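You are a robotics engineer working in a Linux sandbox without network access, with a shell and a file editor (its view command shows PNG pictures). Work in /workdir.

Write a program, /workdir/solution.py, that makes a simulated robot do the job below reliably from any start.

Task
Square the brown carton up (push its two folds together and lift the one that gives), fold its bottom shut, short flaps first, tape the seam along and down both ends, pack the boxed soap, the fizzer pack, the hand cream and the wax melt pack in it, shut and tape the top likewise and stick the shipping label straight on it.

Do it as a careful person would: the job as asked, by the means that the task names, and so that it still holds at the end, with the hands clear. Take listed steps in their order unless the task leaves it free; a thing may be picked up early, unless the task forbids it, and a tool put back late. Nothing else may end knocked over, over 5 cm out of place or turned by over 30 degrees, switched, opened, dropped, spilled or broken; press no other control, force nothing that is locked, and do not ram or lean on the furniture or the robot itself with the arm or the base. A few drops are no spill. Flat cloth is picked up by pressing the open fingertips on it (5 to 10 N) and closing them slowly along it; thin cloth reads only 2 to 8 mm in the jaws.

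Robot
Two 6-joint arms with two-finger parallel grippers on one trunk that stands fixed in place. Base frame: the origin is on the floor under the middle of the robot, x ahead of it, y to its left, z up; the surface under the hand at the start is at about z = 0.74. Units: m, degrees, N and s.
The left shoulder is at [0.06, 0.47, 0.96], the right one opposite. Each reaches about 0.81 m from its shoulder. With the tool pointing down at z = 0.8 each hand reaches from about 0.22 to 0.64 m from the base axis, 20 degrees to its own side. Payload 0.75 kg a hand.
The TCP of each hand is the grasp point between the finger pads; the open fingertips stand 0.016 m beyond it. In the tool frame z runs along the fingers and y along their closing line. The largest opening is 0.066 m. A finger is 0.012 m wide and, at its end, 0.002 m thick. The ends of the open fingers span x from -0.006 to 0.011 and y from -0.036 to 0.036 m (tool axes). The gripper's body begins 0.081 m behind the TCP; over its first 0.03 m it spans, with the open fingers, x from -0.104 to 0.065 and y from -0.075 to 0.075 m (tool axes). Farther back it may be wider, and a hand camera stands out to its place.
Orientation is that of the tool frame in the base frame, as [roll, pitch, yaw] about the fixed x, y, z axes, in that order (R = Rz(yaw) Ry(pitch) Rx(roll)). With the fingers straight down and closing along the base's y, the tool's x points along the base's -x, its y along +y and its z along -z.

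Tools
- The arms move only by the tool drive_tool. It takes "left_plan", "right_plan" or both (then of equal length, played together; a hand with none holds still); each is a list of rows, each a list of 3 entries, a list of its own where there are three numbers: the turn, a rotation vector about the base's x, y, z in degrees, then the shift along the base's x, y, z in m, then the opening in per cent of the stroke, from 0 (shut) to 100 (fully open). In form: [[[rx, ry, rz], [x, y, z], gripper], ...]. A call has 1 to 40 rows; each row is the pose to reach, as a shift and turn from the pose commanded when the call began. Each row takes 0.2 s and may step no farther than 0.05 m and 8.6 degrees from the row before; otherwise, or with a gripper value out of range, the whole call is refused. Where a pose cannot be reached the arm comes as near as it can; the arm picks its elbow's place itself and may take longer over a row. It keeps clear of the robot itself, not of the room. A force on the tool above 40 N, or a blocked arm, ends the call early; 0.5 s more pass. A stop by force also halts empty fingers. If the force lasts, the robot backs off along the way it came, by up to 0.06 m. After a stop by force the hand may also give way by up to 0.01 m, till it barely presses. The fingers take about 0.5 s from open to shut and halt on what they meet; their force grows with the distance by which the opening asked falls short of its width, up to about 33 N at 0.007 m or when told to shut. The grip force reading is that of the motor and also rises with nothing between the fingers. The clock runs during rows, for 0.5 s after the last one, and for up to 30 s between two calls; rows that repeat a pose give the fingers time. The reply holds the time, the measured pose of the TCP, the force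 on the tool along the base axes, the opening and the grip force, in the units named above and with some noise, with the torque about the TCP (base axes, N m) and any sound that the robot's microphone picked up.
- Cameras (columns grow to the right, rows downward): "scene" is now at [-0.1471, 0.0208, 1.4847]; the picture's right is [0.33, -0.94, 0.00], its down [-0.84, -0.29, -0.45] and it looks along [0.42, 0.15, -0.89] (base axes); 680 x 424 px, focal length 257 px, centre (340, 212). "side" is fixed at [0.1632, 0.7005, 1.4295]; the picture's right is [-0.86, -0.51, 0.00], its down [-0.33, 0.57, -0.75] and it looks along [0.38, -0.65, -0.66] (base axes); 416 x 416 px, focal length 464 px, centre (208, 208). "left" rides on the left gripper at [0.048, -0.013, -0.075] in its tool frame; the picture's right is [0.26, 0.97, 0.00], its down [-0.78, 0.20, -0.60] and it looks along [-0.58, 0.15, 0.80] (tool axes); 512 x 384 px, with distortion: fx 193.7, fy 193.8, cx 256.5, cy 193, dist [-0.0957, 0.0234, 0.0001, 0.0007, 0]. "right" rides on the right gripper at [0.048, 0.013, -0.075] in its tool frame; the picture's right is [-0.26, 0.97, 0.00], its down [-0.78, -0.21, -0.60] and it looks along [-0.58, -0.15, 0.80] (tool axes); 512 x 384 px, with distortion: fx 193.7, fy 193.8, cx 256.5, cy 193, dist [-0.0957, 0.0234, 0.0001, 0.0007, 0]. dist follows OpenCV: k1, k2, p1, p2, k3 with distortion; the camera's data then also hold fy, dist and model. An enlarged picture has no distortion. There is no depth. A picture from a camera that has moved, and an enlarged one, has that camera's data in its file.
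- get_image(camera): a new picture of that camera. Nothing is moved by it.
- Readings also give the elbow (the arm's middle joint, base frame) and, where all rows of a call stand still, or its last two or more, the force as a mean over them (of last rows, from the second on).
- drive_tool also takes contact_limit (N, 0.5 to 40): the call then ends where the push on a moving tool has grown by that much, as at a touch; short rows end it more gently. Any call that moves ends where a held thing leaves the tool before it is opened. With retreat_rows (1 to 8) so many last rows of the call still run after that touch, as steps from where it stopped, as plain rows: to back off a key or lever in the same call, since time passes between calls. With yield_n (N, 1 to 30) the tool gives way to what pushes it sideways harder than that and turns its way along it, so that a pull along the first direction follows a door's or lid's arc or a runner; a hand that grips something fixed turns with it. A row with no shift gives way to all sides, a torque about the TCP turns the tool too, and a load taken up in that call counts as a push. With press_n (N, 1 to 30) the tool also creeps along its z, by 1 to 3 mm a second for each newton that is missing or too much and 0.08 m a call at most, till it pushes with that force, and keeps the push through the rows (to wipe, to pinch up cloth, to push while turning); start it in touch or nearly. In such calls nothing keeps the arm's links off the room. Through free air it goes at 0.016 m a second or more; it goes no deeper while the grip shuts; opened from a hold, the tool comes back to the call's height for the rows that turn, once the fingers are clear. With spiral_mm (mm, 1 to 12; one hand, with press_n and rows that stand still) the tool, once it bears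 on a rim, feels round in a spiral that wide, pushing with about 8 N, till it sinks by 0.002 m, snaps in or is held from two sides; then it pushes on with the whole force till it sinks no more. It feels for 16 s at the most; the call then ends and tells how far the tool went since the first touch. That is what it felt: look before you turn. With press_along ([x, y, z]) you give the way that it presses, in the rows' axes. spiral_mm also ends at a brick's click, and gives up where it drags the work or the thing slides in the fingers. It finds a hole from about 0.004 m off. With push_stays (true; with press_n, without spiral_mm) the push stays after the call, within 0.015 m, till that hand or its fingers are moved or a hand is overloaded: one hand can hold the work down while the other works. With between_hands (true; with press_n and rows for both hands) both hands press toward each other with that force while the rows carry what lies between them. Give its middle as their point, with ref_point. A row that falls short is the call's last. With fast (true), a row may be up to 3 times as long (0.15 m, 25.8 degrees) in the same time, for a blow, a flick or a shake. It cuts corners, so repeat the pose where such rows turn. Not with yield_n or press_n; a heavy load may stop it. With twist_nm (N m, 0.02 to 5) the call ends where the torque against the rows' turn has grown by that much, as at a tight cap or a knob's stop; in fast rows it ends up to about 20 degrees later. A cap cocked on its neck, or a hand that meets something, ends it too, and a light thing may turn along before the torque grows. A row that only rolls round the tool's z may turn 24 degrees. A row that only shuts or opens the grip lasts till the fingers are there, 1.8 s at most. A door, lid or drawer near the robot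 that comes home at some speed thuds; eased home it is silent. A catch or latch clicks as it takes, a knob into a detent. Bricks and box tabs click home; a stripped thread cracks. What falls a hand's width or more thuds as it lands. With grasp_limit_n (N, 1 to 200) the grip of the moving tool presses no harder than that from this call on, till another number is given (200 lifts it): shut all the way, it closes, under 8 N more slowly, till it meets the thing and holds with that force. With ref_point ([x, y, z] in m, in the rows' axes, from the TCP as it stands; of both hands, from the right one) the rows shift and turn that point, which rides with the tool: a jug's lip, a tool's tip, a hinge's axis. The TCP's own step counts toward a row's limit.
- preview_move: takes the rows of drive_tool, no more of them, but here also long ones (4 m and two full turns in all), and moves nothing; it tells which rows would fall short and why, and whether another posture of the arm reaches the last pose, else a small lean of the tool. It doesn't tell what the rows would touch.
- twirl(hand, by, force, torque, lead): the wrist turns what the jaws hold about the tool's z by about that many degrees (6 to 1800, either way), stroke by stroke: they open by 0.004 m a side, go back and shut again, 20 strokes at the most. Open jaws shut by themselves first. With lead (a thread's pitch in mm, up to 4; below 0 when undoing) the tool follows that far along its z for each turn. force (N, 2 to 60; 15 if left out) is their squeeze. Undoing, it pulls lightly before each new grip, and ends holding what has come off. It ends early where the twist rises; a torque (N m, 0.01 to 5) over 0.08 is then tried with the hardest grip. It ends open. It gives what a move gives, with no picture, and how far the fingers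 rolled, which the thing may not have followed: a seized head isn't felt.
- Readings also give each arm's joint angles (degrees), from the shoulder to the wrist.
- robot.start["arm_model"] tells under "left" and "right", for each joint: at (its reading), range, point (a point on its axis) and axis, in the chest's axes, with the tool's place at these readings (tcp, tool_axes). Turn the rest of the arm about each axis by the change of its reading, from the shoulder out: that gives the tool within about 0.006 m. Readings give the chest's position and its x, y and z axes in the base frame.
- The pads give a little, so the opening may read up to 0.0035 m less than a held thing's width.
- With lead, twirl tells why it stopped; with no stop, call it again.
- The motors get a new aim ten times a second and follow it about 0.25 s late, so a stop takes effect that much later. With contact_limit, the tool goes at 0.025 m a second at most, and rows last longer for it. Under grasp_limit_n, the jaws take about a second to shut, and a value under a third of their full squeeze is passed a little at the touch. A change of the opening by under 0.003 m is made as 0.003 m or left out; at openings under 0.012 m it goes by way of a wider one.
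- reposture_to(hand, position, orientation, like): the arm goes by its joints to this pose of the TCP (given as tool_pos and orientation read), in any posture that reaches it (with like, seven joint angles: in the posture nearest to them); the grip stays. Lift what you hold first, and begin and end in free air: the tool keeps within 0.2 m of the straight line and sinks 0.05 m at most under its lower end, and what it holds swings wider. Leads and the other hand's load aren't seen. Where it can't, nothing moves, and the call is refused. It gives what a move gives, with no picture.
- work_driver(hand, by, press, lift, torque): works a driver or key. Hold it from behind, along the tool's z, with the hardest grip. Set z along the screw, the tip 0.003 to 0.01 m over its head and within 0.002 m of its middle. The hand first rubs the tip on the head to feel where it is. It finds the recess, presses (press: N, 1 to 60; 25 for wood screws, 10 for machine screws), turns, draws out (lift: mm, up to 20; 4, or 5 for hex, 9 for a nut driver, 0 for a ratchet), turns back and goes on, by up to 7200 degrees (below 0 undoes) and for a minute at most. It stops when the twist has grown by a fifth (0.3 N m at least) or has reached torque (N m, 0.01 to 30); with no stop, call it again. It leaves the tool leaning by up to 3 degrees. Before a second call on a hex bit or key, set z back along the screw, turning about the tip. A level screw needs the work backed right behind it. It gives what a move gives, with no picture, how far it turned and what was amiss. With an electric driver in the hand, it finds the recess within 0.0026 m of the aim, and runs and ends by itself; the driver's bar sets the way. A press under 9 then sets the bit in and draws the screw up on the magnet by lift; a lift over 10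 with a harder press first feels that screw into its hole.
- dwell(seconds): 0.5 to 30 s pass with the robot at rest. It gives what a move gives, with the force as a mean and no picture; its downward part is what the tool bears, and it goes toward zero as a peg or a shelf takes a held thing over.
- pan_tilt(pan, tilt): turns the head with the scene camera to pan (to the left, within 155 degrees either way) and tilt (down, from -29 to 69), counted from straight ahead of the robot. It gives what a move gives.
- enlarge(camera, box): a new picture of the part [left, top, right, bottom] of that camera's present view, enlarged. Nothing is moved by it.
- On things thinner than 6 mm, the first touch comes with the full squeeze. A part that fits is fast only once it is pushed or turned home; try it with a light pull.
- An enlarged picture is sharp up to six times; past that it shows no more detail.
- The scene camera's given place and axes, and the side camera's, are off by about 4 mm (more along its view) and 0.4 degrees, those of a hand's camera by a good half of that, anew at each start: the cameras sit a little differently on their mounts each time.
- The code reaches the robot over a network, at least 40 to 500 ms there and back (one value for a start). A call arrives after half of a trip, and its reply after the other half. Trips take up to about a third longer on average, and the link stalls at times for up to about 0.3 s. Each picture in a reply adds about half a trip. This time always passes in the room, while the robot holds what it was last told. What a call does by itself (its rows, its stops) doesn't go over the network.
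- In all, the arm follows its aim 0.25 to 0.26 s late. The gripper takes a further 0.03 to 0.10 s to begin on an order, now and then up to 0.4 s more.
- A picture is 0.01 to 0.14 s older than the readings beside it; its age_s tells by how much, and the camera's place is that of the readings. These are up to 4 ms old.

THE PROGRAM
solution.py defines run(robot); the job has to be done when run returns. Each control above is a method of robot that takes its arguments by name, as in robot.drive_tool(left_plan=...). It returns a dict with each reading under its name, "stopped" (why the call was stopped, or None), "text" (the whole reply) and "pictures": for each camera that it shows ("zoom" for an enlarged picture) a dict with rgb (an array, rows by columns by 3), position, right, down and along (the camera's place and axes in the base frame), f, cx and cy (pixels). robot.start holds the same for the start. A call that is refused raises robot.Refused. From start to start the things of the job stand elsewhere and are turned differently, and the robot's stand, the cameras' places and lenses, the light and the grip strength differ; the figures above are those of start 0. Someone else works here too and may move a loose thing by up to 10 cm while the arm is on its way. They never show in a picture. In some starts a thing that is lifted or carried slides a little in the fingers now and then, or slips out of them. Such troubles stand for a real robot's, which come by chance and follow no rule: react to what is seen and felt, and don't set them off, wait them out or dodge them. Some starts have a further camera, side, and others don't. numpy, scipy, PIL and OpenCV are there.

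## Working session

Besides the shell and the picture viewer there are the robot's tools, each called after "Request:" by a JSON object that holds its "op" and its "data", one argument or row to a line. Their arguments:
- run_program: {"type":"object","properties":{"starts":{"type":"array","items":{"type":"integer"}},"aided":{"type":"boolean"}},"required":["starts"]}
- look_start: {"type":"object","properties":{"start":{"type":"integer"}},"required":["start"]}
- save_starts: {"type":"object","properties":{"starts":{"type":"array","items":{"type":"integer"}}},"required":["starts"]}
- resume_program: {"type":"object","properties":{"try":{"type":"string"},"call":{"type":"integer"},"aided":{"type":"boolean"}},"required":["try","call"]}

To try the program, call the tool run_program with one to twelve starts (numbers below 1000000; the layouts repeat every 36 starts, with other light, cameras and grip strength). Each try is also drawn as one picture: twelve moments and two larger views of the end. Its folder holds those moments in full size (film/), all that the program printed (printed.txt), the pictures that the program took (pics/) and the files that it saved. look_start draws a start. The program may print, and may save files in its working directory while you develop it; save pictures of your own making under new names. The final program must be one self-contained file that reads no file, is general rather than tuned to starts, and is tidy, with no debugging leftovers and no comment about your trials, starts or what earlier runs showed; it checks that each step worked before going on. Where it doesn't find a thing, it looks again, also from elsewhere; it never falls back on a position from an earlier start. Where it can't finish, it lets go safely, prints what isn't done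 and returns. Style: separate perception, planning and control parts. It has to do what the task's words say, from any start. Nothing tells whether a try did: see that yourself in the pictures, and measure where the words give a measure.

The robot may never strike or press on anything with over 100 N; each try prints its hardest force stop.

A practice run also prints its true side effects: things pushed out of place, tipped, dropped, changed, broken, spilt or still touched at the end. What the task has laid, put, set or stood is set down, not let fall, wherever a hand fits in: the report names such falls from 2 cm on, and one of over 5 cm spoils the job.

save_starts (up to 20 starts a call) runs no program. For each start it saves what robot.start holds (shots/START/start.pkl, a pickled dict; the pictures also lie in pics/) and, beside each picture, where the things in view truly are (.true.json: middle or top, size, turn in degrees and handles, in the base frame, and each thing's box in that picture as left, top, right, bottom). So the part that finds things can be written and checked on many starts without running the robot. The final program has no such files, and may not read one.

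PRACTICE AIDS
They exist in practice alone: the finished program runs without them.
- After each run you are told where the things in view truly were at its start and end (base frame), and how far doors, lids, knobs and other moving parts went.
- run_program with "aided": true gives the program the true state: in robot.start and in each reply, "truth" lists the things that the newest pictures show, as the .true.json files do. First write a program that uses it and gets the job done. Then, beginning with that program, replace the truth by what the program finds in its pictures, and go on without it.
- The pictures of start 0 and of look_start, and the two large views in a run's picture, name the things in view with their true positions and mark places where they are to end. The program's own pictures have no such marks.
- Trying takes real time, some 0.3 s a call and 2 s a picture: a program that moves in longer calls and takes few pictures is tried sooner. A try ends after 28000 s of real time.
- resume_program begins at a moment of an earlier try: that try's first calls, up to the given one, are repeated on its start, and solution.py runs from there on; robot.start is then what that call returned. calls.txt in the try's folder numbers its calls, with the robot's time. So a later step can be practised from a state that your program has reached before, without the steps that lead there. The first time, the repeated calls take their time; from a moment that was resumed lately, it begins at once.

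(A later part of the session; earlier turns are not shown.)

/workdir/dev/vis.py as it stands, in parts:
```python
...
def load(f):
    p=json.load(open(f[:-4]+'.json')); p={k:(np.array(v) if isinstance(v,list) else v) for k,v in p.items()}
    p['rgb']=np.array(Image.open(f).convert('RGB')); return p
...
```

```bash
cd /workdir; ls; ls src dev runs
```

```text
dev
m.py
pics
runs
shots
solution.py
src
start0
dev:
__pycache__
an1.py
an2.py
an3.py
an4.py
an5.py
an6.py
lay.py
layouts.pkl
lib.py
lib0.py
ov.py
pick_views.py
vis.py
x.py

runs:
002_start0
003_start0
005_start0
006_start1
006_start10
006_start12
006_start15
006_start19
006_start2
006_start22
006_start3
006_start4
006_start6
006_start7
006_start9
007_start0
008_start4
009_start4
010_start4
011_start4
012_start4
013_start4
014_start2
015_start2
016_start2
017_start2
018_start2
019_start2
020_start2
021_start2
022_start2
023_start2
024_start2
025_start2

src:
__pycache__
control.py
geometry.py
```

```bash
cd /workdir; cat src/geometry.py src/control.py dev/x.py
```

```text
import numpy as np
from scipy.spatial.transform import Rotation

# ======================================================================
# Geometry and kinematics
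# ======================================================================

X, Y, Z = np.eye(3)
HANDS = ("left", "right")
SIDE = {"left": 1, "right": -1}
JOINT_LOW = np.array([-175.0, -104.0, 2.0, -175.0, -105.0, -175.0])
JOINT_HIGH = np.array([175.0, 70.0, 178.0, 175.0, 126.0, 175.0])
UPPER_ARM = np.array([0.06, 0.0, 0.3])
FOREARM = 0.3
WRIST_TO_TCP = 0.2


class Failure(Exception):
    """A step of the job cannot be carried out."""


def unit(v):
    v = np.asarray(v, float)
    return v / np.linalg.norm(v)


def norm(v):
    return float(np.linalg.norm(v))


def sind(a):
    return np.sin(np.radians(a))


def cosd(a):
    return np.cos(np.radians(a))


def wrap(angle, period=360.0):
    return (angle + period / 2) % period - period / 2


def heading(v):
    return float(np.degrees(np.arctan2(v[1], v[0])))


def rot_z(a):
    c, s = cosd(a), sind(a)
    return np.array([[c, -s, 0], [s, c, 0], [0, 0, 1.0]])


def rot_y(a):
    c, s = cosd(a), sind(a)
    return np.array([[c, 0, s], [0, 1.0, 0], [-s, 0, c]])


def turn(axis, angle=1.0):
    """Rotation by the rotation vector axis * angle, in degrees."""
    return Rotation.from_rotvec(np.radians(np.asarray(axis, float) * angle)).as_matrix()


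def rotvec(R):
    return np.degrees(Rotation.from_matrix(R).as_rotvec())


def frame_zx(z, x):
    """Tool axes with the fingers along z and the camera on the side of x."""
    z = unit(z)
    x = unit(x - z * (x @ z))
    return np.column_stack([x, np.cross(z, x), z])


def shoulder(hand):
    return np.array([0.06, 0.47 * SIDE[hand], 0.96])


def arm_chain(hand, q):
    """Tool position and axes, and a point and the direction of each joint axis."""
    s = -SIDE[hand]
    upper = rot_z(s * q[0]) @ rot_y(q[1])
    elbow = shoulder(hand) + upper @ UPPER_ARM
    fore = upper @ rot_y(q[2])
    wrist = elbow + fore[:, 2] * FOREARM
    hand_axes = fore @ rot_z(s * q[3]) @ rot_y(q[4])
    R = hand_axes @ rot_z(s * q[5])
    points = np.array([shoulder(hand), shoulder(hand), elbow, wrist, wrist, wrist])
    axes = np.array([s * Z, upper[:, 1], upper[:, 1], s * fore[:, 2], hand_axes[:, 1], s * R[:, 2]])
    return wrist + R[:, 2] * WRIST_TO_TCP, R, points, axes


def forward(hand, q):
    return arm_chain(hand, q)[:2]


def jacobian(hand, q, point=None):
    """Shift (m) of a point on the tool and its turn (rad) for a radian of each joint."""
    p, _, points, axes = arm_chain(hand, q)
    return np.vstack([np.cross(axes, (p if point is None else point) - points).T, axes.T])


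def postures(hand, p, R):
    """The joint angles that reach a pose: one set for each bend of the wrist, or none."""
    s = -SIDE[hand]
    w = p - R[:, 2] * WRIST_TO_TCP - shoulder(hand)
    a, b, d = norm(UPPER_ARM), FOREARM, norm(w)
    if not 0.05 < d < a + b - 1e-4:
        return []
    waist = heading(w)
    lean = np.degrees(np.arctan2(np.hypot(w[0], w[1]), w[2]))
    q2 = lean - np.degrees(np.arccos((a * a + d * d - b * b) / (2 * a * d)) + np.arctan2(UPPER_ARM[0], UPPER_ARM[2]))
    q3 = lean + np.degrees(np.arccos((b * b + d * d - a * a) / (2 * b * d))) - q2
    M = (rot_z(waist) @ rot_y(q2 + q3)).T @ R
    bend = np.degrees(np.arccos(np.clip(M[2, 2], -1, 1)))
    return [np.array([s * waist, q2, q3, s * heading(k * M[:, 2]), k * bend, s * heading(k * M[2] * [-1, 1, 0])])
            for k in (1, -1)]


def joint_margin(q):
    return float(min((q - JOINT_LOW).min(), (JOINT_HIGH - q).min()))


def nearest_posture(hand, p, R, like):
    options = postures(hand, p, R)
    if not options:
        raise Failure(f"the {hand} hand cannot reach {np.round(p, 3)}")
    return min(options, key=lambda q: np.abs(q - like).sum())
from geometry import *

# ======================================================================
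# Control: soft arms with friction
# ======================================================================

DEADBAND = np.array([0.17, 0.62, 0.40, 0.06, 0.10, 0.18])  # degrees a joint trails its command
SAG = np.array([0.0, 2.5, 1.2, 0.0, 0.0, 0.0])  # degrees for each metre of the hand's lever
HAND_MASS_CENTRE = np.array([-0.01, 0.0, -0.10])
GIVE = np.array([0.36, 0.36, 0.27, 0.5, 0.15, 4.0])  # degrees a joint yields to a N m


class Arms:
    """Moves the hands along true poses, allowing for zero errors, sag and friction of the joints."""

    def __init__(self, robot):
        self.robot = robot
        self.reply = robot.start
        self.zero = {h: np.zeros(6) for h in HANDS}
        self.grip = {h: 100.0 for h in HANDS}
        self.load = {h: (0.0, np.zeros(3)) for h in HANDS}
        self.aim, self.sent, self.lean, self.trim = {}, {}, {}, {}
        for h in HANDS:
            self.adopt(h, sagging=True)

    # ---- readings

    def read_pose(self, hand):
        axes = Rotation.from_euler("xyz", self.reply[hand + "_orientation"], degrees=True).as_matrix()
        return np.array(self.reply[hand + "_tool_pos"]), axes

    def read_joints(self, hand):
        q = np.delete(self.reply[hand + "_joint angles"], 2)
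        options = postures(hand, *self.read_pose(hand))
        best = min(options, key=lambda o: np.abs(o - q).sum(), default=q)
        return best if np.abs(best - q).max() < 1 else q

    def joints(self, hand):
        return self.read_joints(hand) + self.zero[hand]

    def pose(self, hand):
        return forward(hand, self.joints(hand))

    def aimed(self, hand):
        return forward(hand, self.aim[hand])

    def width(self, hand):
        return self.reply[hand + "_grip_width"]

    def force(self, hand):
        return np.array(self.reply[hand + "_force"])

    # ---- commands

    def sag(self, hand, q):
        p, R = forward(hand, q)
        weight, centre = self.load[hand]
        return (SAG * jacobian(hand, q, p + R @ HAND_MASS_CENTRE)[2]
                + GIVE * weight * jacobian(hand, q, p + R @ centre)[2])

    def adopt(self, hand, sagging=False):
        """Take the measured pose for the commanded one."""
        q = self.read_joints(hand)
        self.aim[hand] = q + self.zero[hand]
        self.sent[hand] = q + self.sag(hand, q) if sagging else q
        self.lean[hand] = np.zeros(6)
        self.trim[hand] = np.zeros(6)

    def command_rows(self, hand, path):
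        """For each (joints, grip) of a path: joints to command, grip, joints aimed at, side of the friction."""
        rows = [(self.sent[hand], self.grip[hand], self.aim[hand], self.lean[hand])]
        for q, grip in path:
            lean = np.clip(rows[-1][3] + (q - rows[-1][2]) / 0.05, -1, 1)
            rows.append((q - self.zero[hand] + self.sag(hand, q) + DEADBAND * lean + self.trim[hand], grip, q, lean))
        return rows

    @staticmethod
    def smoothed(rows):
        """Split rows that step too far, or change the allowance for friction and load too fast."""
        out = {h: [] for h in rows}
        for i in range(1, len(next(iter(rows.values())))):
            parts = 1
            for h in rows:
                a, b = rows[h][i - 1], rows[h][i]
                (p0, R0), (p1, R1) = forward(h, a[0]), forward(h, b[0])
                parts = max(parts, norm(p1 - p0) / 0.045, norm(rotvec(R1 @ R0.T)) / 8,
                            np.abs(b[0] - b[2] - a[0] + a[2]).max() / 0.65)
            parts = int(np.ceil(parts))
            for h in rows:
                a, b = rows[h][i - 1], rows[h][i]
                out[h] += [(a[0] + t * (b[0] - a[0]), b[1], a[2] + t * (b[2] - a[2]), b[3])
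                           for t in np.arange(1, parts + 1) / parts]
        return out

    def play(self, paths, hold=1, **options):
        """Run paths {hand: [(joints, grip)]} together; False if the robot ended them early."""
        count = max(len(path) for path in paths.values()) + hold
        rows = self.smoothed({h: self.command_rows(h, path + path[-1:] * (count - len(path)))
                              for h, path in paths.items()})
        for first in range(0, len(next(iter(rows.values()))), 40):
            plans = {}
            for h in rows:
                p0, R0 = forward(h, self.sent[h])
                poses = [(*forward(h, row[0]), row[1]) for row in rows[h][first:first + 40]]
                plans[h + "_plan"] = [[rotvec(R @ R0.T).tolist(), (p - p0).tolist(), float(grip)] for p, R, grip in poses]
            self.reply = self.robot.drive_tool(**plans, **options)
            for h in rows:
                self.sent[h], self.grip[h], self.aim[h], self.lean[h] = rows[h][first:first + 40][-1]
            if self.reply["stopped"] or "out of reach" in self.reply["text"]:
                for h in rows:
                    self.adopt(h)
                return False
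        return True

    def line_paths(self, routes, step, swing):
        """Joint paths along straight lines through routes {hand: [(position, axes, grip)]}; None keeps a value."""
        now = {h: (*self.aimed(h), self.grip[h]) for h in routes}
        paths = {h: [] for h in routes}
        for i in range(max(len(route) for route in routes.values())):
            goal = {}
            for h, route in routes.items():
                given = tuple(route[min(i, len(route) - 1)]) + (None, None)
                goal[h] = [now[h][k] if given[k] is None else given[k] for k in range(3)]
            turns = {h: rotvec(goal[h][1] @ now[h][1].T) for h in routes}
            count = max(max(norm(goal[h][0] - now[h][0]) / step, norm(turns[h]) / swing) for h in routes)
            count = max(1, int(np.ceil(count - 1e-6)))
            for h in routes:
                for part in np.arange(1, count + 1) / count:
                    like = paths[h][-1][0] if paths[h] else self.aim[h]
                    p = now[h][0] + part * (goal[h][0] - now[h][0])
                    paths[h].append((nearest_posture(h, p, turn(turns[h], part) @ now[h][1], like), goal[h][2]))
            now = goal
        return paths

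    def move(self, step=0.03, swing=6.0, hold=1, left=None, right=None, **options):
        routes = {h: route for h, route in zip(HANDS, (left, right)) if route is not None}
        return self.play(self.line_paths(routes, step, swing), hold, **options)

    def joint_path(self, hand, start, end, grip):
        samples = [start + t * (end - start) for t in np.linspace(0, 1, 120)]
        poses = [forward(hand, q) for q in samples]
        path, last = [], 0
        for i in range(1, len(samples) - 1):
            (p0, R0), (p1, R1) = poses[last], poses[i + 1]
            if norm(p1 - p0) > 0.03 or np.trace(R1 @ R0.T) < 1 + 2 * cosd(6) or np.abs(samples[i + 1] - samples[last]).max() > 10:
                path.append((samples[i], grip))
                last = i
        return path + [(end, grip)]

    def travel(self, left=None, right=None, hold=1):
        """Move by the joints through routes of poses (position, axes[, grip]) or of joint angles."""
        paths = {}
        for h, route in zip(HANDS, (left, right)):
            if route is None:
                continue
            q, grip, paths[h] = self.aim[h], self.grip[h], []
            for goal in route:
                if isinstance(goal, np.ndarray):
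                    end = goal
                else:
                    end = nearest_posture(h, goal[0], goal[1], np.array([0, 0, 0, 0, 900.0, 0]))
                    grip = goal[2] if len(goal) > 2 else grip
                paths[h] += self.joint_path(h, q, end, grip)
                q = end
        return self.play(paths, hold)

    def settle(self, *hands, tolerance=0.001, tries=4):
        """In free air, trim the commands until the hands stand where they were sent."""
        for _ in range(tries):
            off = [h for h in hands if norm(self.pose(h)[0] - self.aimed(h)[0]) > tolerance]
            if not off:
                break
            for h in off:
                error = self.aim[h] - self.joints(h)
                error[np.abs(error) < 0.06] = 0
                self.trim[h] = self.trim[h] + np.clip(error, -1.5, 1.5)
                self.lean[h] = np.where(error != 0, np.sign(error), self.lean[h])
            self.play({h: [(self.aim[h], self.grip[h])] for h in off})
import sys,os,pickle
sys.path.insert(0,'/workdir/src'); sys.path.insert(0,'/workdir/dev')
from control import *
from vis import project
np.set_printoptions(precision=4, suppress=True, linewidth=200)
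TABLE=0.74
PARK=np.array([-25,-15,100,0,85,-25.])
class XA(Arms):
    truth=None
    def play(s,paths,hold=1,**kw):
        for h,p in paths.items():
            Q=np.array([s.aim[h]]+[q for q,_ in p]); m=min(joint_margin(q) for q in Q); j=np.abs(np.diff(Q,axis=0)).max(); sg=np.abs(Q[:,4]).min()
            if m<1 or j>35 or sg<8: print(f'  WARN {h} margin {m:.0f} jump {j:.0f} sing {sg:.0f} q {Q[-1].round()}')
        ok=super().play(paths,hold,**kw); r=s.reply; s.truth=r.get('truth')
        odd=[l[:110] for l in r['text'].split('\n') if not l.startswith(('clock','left_','right_','chest','head','left joints','right joints','stops so far'))]
        if odd: print('  TEXT',odd)
        return ok
    def pic(s,c):
        r=s.robot.get_image(camera=c); s.truth=r.get('truth'); return s.arr(r['pictures'][c])
    def arr(s,p): return {k:(np.array(v) if isinstance(v,list) else v) for k,v in p.items()}
    def zoom(s,c,box):
        r=s.robot.enlarge(camera=c,box=[int(b) for b in box]); s.truth=r.get('truth'); return s.arr(r['pictures']['zoom'])
    def T(s,name): return next((t for t in s.truth or [] if t['name']==name),None)
    def state(s,tag=''):
        o=[]
        for t in s.truth or []:
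            n=t['name']
            if n=='brown carton' or 'gun' in n: o.append(f"{n.split()[-1]} {t['centre']} y{t['yaw']} t{t['tilt']}")
            elif 'now' in t and abs(t['now'])>0.5 and 'back wall' not in n: o.append(''.join(w[:1] if i else w[:2] for i,w in enumerate(n.split()[2:]))+f"={t['now']:.0f}")
        print(tag,' '.join(sorted(o)))
    def shot(s,P,w=110,cam='scene'):
        if not hasattr(s,'cam'): s.cam={}
        if cam not in s.cam or cam in HANDS: s.cam[cam]=s.pic(cam)
        p=s.cam[cam]; u,v=project(p,P); H,W=p['rgb'].shape[:2]; hh=w*H/W
        u=np.clip(u,w,W-w); v=np.clip(v,hh,H-hh)
        return s.zoom(cam,[u-w,v-hh,u+w,v+hh])
    def rep(s,h,tag=''):
        p,R=s.pose(h); a,A=s.aimed(h)
        print(tag,h[0],p.round(3),'e',np.round((p-a)*1000).astype(int),np.round(rotvec(R@A.T)).astype(int),'F',np.round(s.force(h)).astype(int),'w',s.width(h))
    def save(s,name='arms.pkl'): pickle.dump((s.zero,s.grip,s.aim,s.sent,s.lean,s.trim,s.load),open(name,'wb'))
    def restore(s,path): 
        for k,v in zip('zero grip aim sent lean trim load'.split(),pickle.load(open(path,'rb'))): setattr(s,k,v)
        for h in HANDS:
            if isinstance(s.sent[h],tuple): s.sent[h]=nearest_posture(h,*s.sent[h],s.aim[h])
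def tilt_frame(d,tilt):
    d=unit(d); return frame_zx(d*sind(tilt)-Z*cosd(tilt),-d*cosd(tilt)-Z*sind(tilt))
def thin_frame(d,tilt,xdir):
    d=unit(d); x=np.cross(d,Z); return frame_zx(d*sind(tilt)-Z*cosd(tilt),x*np.sign(x@xdir))
ZERO={2:dict(left=np.array([-.46,-.37,.12,1.61,-2.13,.57]),right=np.array([-.74,-.42,.19,1.67,-1.35,.86]))}
def begin(robot,start):
    b=XA(robot); b.zero=ZERO[start]
    for h in HANDS: b.adopt(h,True)
    return b
TIP=np.array([0.0025,0,0.017])
def at(P,R,t=TIP): return P-R@t
```

```bash
cd /workdir; cat dev/vis.py dev/an3.py dev/an4.py dev/an5.py; cat dev/pick_views.py | head -60; cat m.py
```

```text
import numpy as np, json, cv2
from PIL import Image
def load(f):
    p=json.load(open(f[:-4]+'.json')); p={k:(np.array(v) if isinstance(v,list) else v) for k,v in p.items()}
    p['rgb']=np.array(Image.open(f).convert('RGB')); return p
def project(p,P):
    d=np.asarray(P,float)-p['position']; z=d@p['along']; x=d@p['right']/z; y=d@p['down']/z
    if 'dist' in p:
        k1,k2,p1,p2,k3=p['dist']; r=x*x+y*y; s=1+k1*r+k2*r*r+k3*r**3
        x,y=x*s+2*p1*x*y+p2*(r+2*x*x),y*s+p1*(r+2*y*y)+2*p2*x*y
    return np.stack([p['cx']+p['f']*x,p['cy']+p.get('fy',p['f'])*y],-1)
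def ray(p,uv):
    uv=np.asarray(uv,float); x=(uv[...,0]-p['cx'])/p['f']; y=(uv[...,1]-p['cy'])/p.get('fy',p['f'])
    if 'dist' in p:
        q=cv2.undistortPoints(np.stack([x,y],-1).reshape(-1,1,2),np.eye(3),np.array(p['dist'],float)).reshape(uv.shape); x,y=q[...,0],q[...,1]
    return x[...,None]*p['right']+y[...,None]*p['down']+p['along']
def onplane(p,uv,z):
    d=ray(p,uv); return p['position']+d*((z-p['position'][2])/d[...,2])[...,None]
def rect(p,z,x0,x1,y0,y1,res=0.0005):
    X,Y=np.meshgrid(np.arange(x1,x0,-res),np.arange(y1,y0,-res),indexing='ij')
    uv=project(p,np.stack([X,Y,np.full_like(X,z)],-1)).astype(np.float32)
    return cv2.remap(p['rgb'],uv[...,0]-0.5,uv[...,1]-0.5,cv2.INTER_CUBIC)
from an1 import *
import cv2,time
pics=[('scene',p,None) for p in sc[1:]]+[(h,p,r) for h,c,r,p in log if p is not None]
for _,p,_ in pics:
    for k in('position','right','down','along'): p[k]=np.array(p[k],float)
sift=cv2.SIFT_create(contrastThreshold=0.02)
F=[]
t=time.time()
for h,p,r in pics:
    g=cv2.cvtColor(p['rgb'],cv2.COLOR_RGB2GRAY); m=None
    if h!='scene':
        dark=cv2.morphologyEx((p['rgb'].max(2)<70).astype(np.uint8),cv2.MORPH_OPEN,np.ones((7,7)))
        m=1-cv2.dilate(dark,np.ones((11,11)))
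    k,d=sift.detectAndCompute(g,m); uv=np.array([x.pt for x in k])+0.25
    d=np.sqrt(d/d.sum(1,keepdims=True)); F.append((uv,d,ray(p,uv)))
print([len(f[0]) for f in F],time.time()-t)
M=[]
for i in range(len(pics)):
    for j in range(max(i+1,6),len(pics)):
        S=F[i][1]@F[j][1].T; D=np.sqrt(np.maximum(2-2*S,0)); a=D.argmin(1); s=np.sort(D,1)
        ok=(s[:,0]<0.75*s[:,1])&(D.argmin(0)[a]==np.arange(len(a)))
        I=np.where(ok)[0]; J=a[ok]
        if len(I)<10: continue
        def nrm(p,r): return np.c_[r@p['right'],r@p['down']]/(r@p['along'])[:,None]
        E,inl=cv2.findEssentialMat(nrm(pics[i][1],F[i][2][I]),nrm(pics[j][1],F[j][2][J]),np.eye(3),cv2.RANSAC,0.999,1/194)
        if inl is None or inl.sum()<10: continue
        k=inl.ravel()>0; M.append((i,j,I[k],J[k]))
print(len(M),sum(len(m[2]) for m in M)); cnt=np.zeros(len(pics),int); cs=cnt.copy()
for i,j,I,J in M:
    cnt[i]+=len(I);cnt[j]+=len(I)
    if i<6: cs[j]+=len(I)
print(cnt,cs)
pickle.dump((pics,F,M),open('/tmp/m.pkl','wb'))
from an1 import *
import scipy.sparse as sp, scipy.sparse.linalg as sl
pics,F,M=pickle.load(open('/tmp/m.pkl','rb'))
par={}
def find(a):
    while par.setdefault(a,a)!=a: a=par[a]
    return a
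def key(i,a): return (i,)+tuple(np.round(F[i][0][a],1))
idx={}
for i,j,I,J in M:
    for a,b in zip(I,J):
        ka,kb=key(i,a),key(j,b); idx[ka]=a; idx[kb]=b; par[find(ka)]=find(kb)
tr={}
for k in list(par): tr.setdefault(find(k),[]).append(k)
tr=[t for t in tr.values() if len({k[0] for k in t})==len(t) and len(t)>=3]
print(len(tr),'tracks')
C0=np.array([p['position'] for _,p,_ in pics]); R0=np.array([np.column_stack([p['right'],p['down'],p['along']]) for _,p,_ in pics])
ci=[];pi=[];dl=[];P=[]
for t in tr:
    A=np.zeros((3,3));b=np.zeros(3)
    for k in t:
        d=unit(F[k[0]][2][idx[k]]); Q=np.eye(3)-np.outer(d,d); A+=Q;b+=Q@C0[k[0]]
    if np.linalg.eigvalsh(A)[0]<0.02: continue
    x=np.linalg.solve(A,b)
    if max(np.degrees(np.arccos(unit(x-C0[k[0]])@unit(F[k[0]][2][idx[k]]))) for k in t)>9: continue
    for k in t: ci.append(k[0]);pi.append(len(P));dl.append(unit(F[k[0]][2][idx[k]]))
    P.append(x)
ci,pi,dl,P=map(np.array,(ci,pi,dl,P)); print(len(P),len(ci))
grp=np.array([0 if h=='scene' else i-5 for i,(h,_,_) in enumerate(pics)]); G=grp.max()+1
dC=np.zeros((G,3)); dR=np.tile(np.eye(3),(G,1,1))
def skew(v): 
    K=np.zeros(v.shape[:-1]+(3,3)); K[...,0,1]=-v[...,2];K[...,0,2]=v[...,1];K[...,1,2]=-v[...,0]; return K-np.swapaxes(K,-1,-2)
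for it in range(40):
    g=grp[ci]; d=np.einsum('nij,nj->ni',dR[g],dl); v=P[pi]-C0[ci]-dC[g]; L=np.linalg.norm(v,axis=1); u=v/L[:,None]
    r=u-d; e=np.linalg.norm(r,axis=1); s=max(0.003,0.05*0.7**it); w=1/np.sqrt(1+(e/s)**2)/0.002
    Jp=(np.eye(3)-u[:,:,None]*u[:,None,:])/L[:,None,None]; n=len(ci)
    blocks=np.concatenate([-Jp,skew(d),Jp],2)*w[:,None,None]
    cols=np.concatenate([g[:,None]*6+np.arange(6),G*6+pi[:,None]*3+np.arange(3)],1)
    Jm=sp.csr_matrix((blocks.ravel(),(np.repeat(np.arange(3*n),9),np.repeat(cols,3,0).ravel())),shape=(3*n,G*6+3*len(P)))
    pw=np.tile(np.r_[[1/0.01]*3,[1/0.06]*3],G); pw[:3]=1/0.0003; pw[3:6]=1/0.0005; pw=np.r_[pw,np.full(3*len(P),1.)]
    x0=np.r_[np.c_[dC,Rot.from_matrix(dR).as_rotvec()].ravel(),np.zeros(3*len(P))]
    dx=sl.spsolve((Jm.T@Jm+sp.diags(pw**2)).tocsc(),-(Jm.T@(r*w[:,None]).ravel()+pw**2*x0))
    c=dx[:G*6].reshape(G,6); dC+=c[:,:3]; dR=Rot.from_rotvec(c[:,3:]).as_matrix()@dR; P+=dx[G*6:].reshape(-1,3)
print('median px',np.median(e)*194,(e<0.006).mean())
out=[]
for i,(h,p,rr) in enumerate(pics):
    if h=='scene': continue
    g=grp[i]; n=((ci==i)&(e<0.006)).sum(); tcp=np.array(rr[h+'_tool_pos']); dt=C0[i]+dC[g]+dR[g]@(tcp-C0[i])-tcp
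    q=np.delete(rr[h+'_joint angles'],2); dq=np.degrees(np.linalg.solve(jac(h,q),np.r_[dt,np.radians(rv(dR[g]))]))
    print(h[0],n,q.round(),(dt*1000).round(1),rv(dR[g]).round(1),dq.round(1)); out.append((h,n,q,dt,rv(dR[g]),rr))
pickle.dump((out,P),open('/tmp/ba.pkl','wb'))
from an1 import *
out,P=pickle.load(open('/tmp/ba.pkl','rb'))
out=[o for o in out if o[1]>=24]
def design(use):
    A=[];b=[];pr=None
    for h,n,q,dt,dr,rr in out:
        J=jac(h,q); p,R,_,_=fk(h,q); k=HANDS.index(h)
        Jm=np.radians(J)*np.array([1000]*3+[180/np.pi]*3)[:,None]   # per deg -> mm,deg
        g=(J[:3]+np.cross(J[3:].T,R@[-0.01,0,-0.10]).T)[2]
        def own(M): 
            o=np.zeros((6,2*M.shape[1])); o[:,k*M.shape[1]:(k+1)*M.shape[1]]=M; return o
        mount=np.zeros((6,6)); mount[:3,:3]=R; mount[3:,3:]=R
        for a in range(3): mount[:3,3+a]=np.cross(R[:,a],R@[-.048,0,.075])*17.45
        sim=np.zeros((6,7)); sim[:3,:3]=np.eye(3); c=p-[-.147,.02,1.48]; sim[3:,3:6]=np.eye(3)
        for a in range(3): sim[:3,3+a]=np.cross(np.eye(3)[a],c)*17.45
        sim[:3,6]=c*10
        B={'off':(own(Jm),[3]*12),'mount':(own(mount),([2]*3+[.25]*3)*2),'sim':(sim,[4,4,4,.4,.4,.4,2]),'grav':((Jm*g)[:,1:],[10]*5),
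           'gs':((Jm*np.tanh(g/0.005))[:,1:],[1]*5),'gain':(own(Jm*(q-[45,15,90,0,60,0])/50),[1]*12)}
        A.append(np.hstack([B[u][0] for u in use])); b.append(np.r_[dt*1000,dr]); pr=np.concatenate([B[u][1] for u in use]); sz=[B[u][0].shape[1] for u in use]
    A,b=np.array(A),np.array(b); w=np.array([1,1,1,7,7,7.])
    x=np.linalg.lstsq(np.vstack([(A*w[:,None]).reshape(-1,A.shape[2]),np.diag(1/pr)]),np.r_[(b*w).ravel(),0*pr],rcond=None)[0]
    r=b-A@x; print(use,'rms',r.std(0).round(2))
    for u,v in zip(use,np.split(x,np.cumsum(sz)[:-1])): print('   ',u,v.round(2))
    return r
design(['off','mount','sim']); design(['off','mount','sim','grav']); design(['off','mount','sim','gs']); r=design(['off','mount','sim','grav','gs']);design(['off','mount','sim','grav','gs','gain'])
from x import *
rng=np.random.default_rng(0); h='left'
CAM=np.array([.048,-.013,-.075]); AL=unit([-.58,.15,.8]); RI=unit([.26,.97,0]); DN=np.cross(AL,RI)
def A(q,pt):
    p,R=forward(h,q); J=jacobian(h,q,p+R@pt)*np.array([17.45]*3+[1]*3)[:,None]
    M=np.zeros((6,6)); M[:3,:3]=R; M[3:,3:]=R; return np.hstack([J,M])
def vis(p,R,P):
    d=R.T@(P-p)-CAM; z=d@AL
    if z<=0: return False
    u,v=194*(d@RI)/z,194*(d@DN)/z
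    return abs(u)<220 and -160<v<160 and (v<-40 or abs(u)<60+max(0,v-40)*.6)
C=[]
while len(C)<1500:
    p=np.array([rng.uniform(.28,.48),rng.uniform(-.1,.35),rng.uniform(.92,1.06)])
    z=rot_z(rng.uniform(-110,40))@(sind(t:=rng.uniform(0,95))*X-cosd(t)*Z); R=frame_zx(z,-Z-.6*X)@rot_z(rng.uniform(-180,180))
    c=postures(h,p,R)
    if not c: continue
    q=c[0]
    if joint_margin(q)<15 or q[4]<22 or abs(q[3])>100 or q[2]<50 or abs(q[5])>140: continue
    if (p+R@[-.105,0,-.12])[2]<.9 or min((p+R@[0,s*.08,-.09])[2] for s in(1,-1))<.9 or (p-.2*R[:,2])[0]<.2: continue
    if sum(vis(p,R,P) for P in np.array([[.78,0,.85],[.78,.08,.85],[.78,-.08,.85],[.58,0,.78],[.55,.3,.78]]))>=4: C.append(q)
W=[]
while len(W)<200:
    p=np.array([rng.uniform(.25,.55),rng.uniform(-.05,.35),rng.uniform(.76,1.)]); c=postures(h,p,tilt_frame(rot_z(rng.uniform(-120,-30))@X,rng.uniform(0,60)))
    if c: W.append(A(c[0],np.zeros(3))[:3,:6])
S=np.mean([w.T@w for w in W],0); w=np.array([1/1.5]*3+[5]*3)[:,None]
I=[(w*A(q,CAM)).T@(w*A(q,CAM)) for q in C]; I0=np.diag(1/np.array([2.]*6+[3]*3+[.25]*3)**2)
cost=lambda M:np.trace(np.linalg.inv(M)[:6,:6]@S)
sel=list(range(8))
for it in range(4):
    for k in range(8):
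        M=I0+sum(I[j] for i,j in enumerate(sel) if i!=k); sel[k]=int(np.argmin([cost(M+i)+(1e3 if j in sel[:k]+sel[k+1:] else 0) for j,i in enumerate(I)]))
print('rms mm',np.sqrt(cost(I0+sum(I[j] for j in sel))))
Q=sorted([C[j] for j in sel],key=lambda q:q[5])
for q in Q: print(q.round().astype(int).tolist(),forward(h,q)[0].round(2),forward(h,q)[1][:,2].round(1))
#!/usr/bin/env python3
"""montage: m.py out cols scale files..."""
import sys
from PIL import Image, ImageDraw
out,cols,sc=sys.argv[1],int(sys.argv[2]),float(sys.argv[3])
fs=sys.argv[4:]
ims=[Image.open(f).convert('RGB') for f in fs]
ims=[m.resize((int(m.width*sc),int(m.height*sc)),Image.LANCZOS) for m in ims]
w=max(m.width for m in ims);h=max(m.height for m in ims)
rows=(len(ims)+cols-1)//cols
W=Image.new('RGB',(w*cols,h*rows))
for i,m in enumerate(ims):
    d=ImageDraw.Draw(m); t=fs[i].split('/')[-1][:-4]
    d.rectangle((0,0,6*len(t)+4,11),fill=(0,0,0)); d.text((2,0),t,fill=(255,255,0))
    W.paste(m,(w*(i%cols),h*(i//cols)))
W.save(out)
```

View /workdir/start0/pics/000_scene.png

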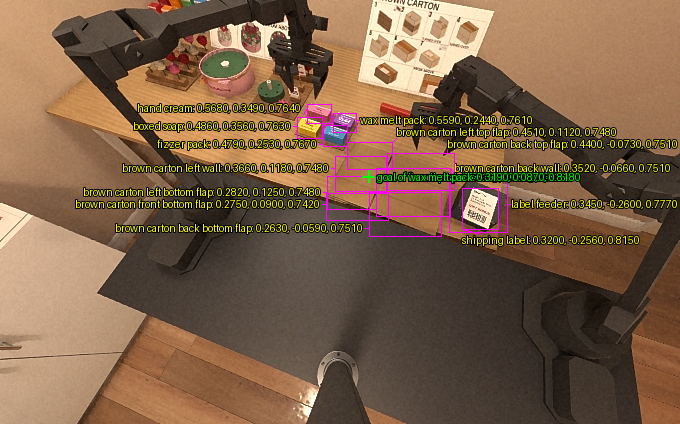

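```bash
cd /workdir; cat start0/pics/000_left.json; echo; cat start0/pics/000_scene.json; echo; python3 - <<'E'
import pickle,numpy as np,glob,json
L=pickle.load(open('dev/layouts.pkl','rb'))
print(type(L), list(L)[:3])
s=set()
for k,v in L.items():
    it=v.values() if isinstance(v,dict) else v
    o=[]
    for t in it:
        n=t['name']
        if not any(w in n for w in('carton','gun','label','soap','fizzer','cream','wax')):
            o.append(f"{n} {np.round(t.get('centre',t.get('top')),2)} {np.round(t.get('size',[0]),2)}")
    print(k,o)
E
```

```text
{"position": [0.3261, 0.2827, 1.1025], "right": [-0.2532, 0.9674, 0.0123], "down": [0.7877, 0.1988, 0.5831], "along": [0.5616, 0.1573, -0.8123], "f": 193.7, "cx": 256.5, "cy": 193.0, "fy": 193.8, "dist": [-0.0957, 0.0234, 0.0001, 0.0007, 0], "model": "radial", "age_s": 0.032}
{"position": [-0.1471, 0.0208, 1.4847], "right": [0.3278, -0.9448, 0.0], "down": [-0.8439, -0.2928, -0.4495], "along": [0.4246, 0.1473, -0.8933], "f": 257.2, "cx": 340.0, "cy": 212.0, "age_s": 0.023}
<class 'dict'> [0, 1, 2]Traceback (most recent call last):
  File "<stdin>", line 9, in <module>
KeyError: 'name'
```

```bash
cd /workdir; python3 m.py /tmp/a.png 4 0.55 shots/{1,3,5,7,8,11,13,14,17,18,20,21}/pics/000_scene.png
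```

```text
(no output)
```

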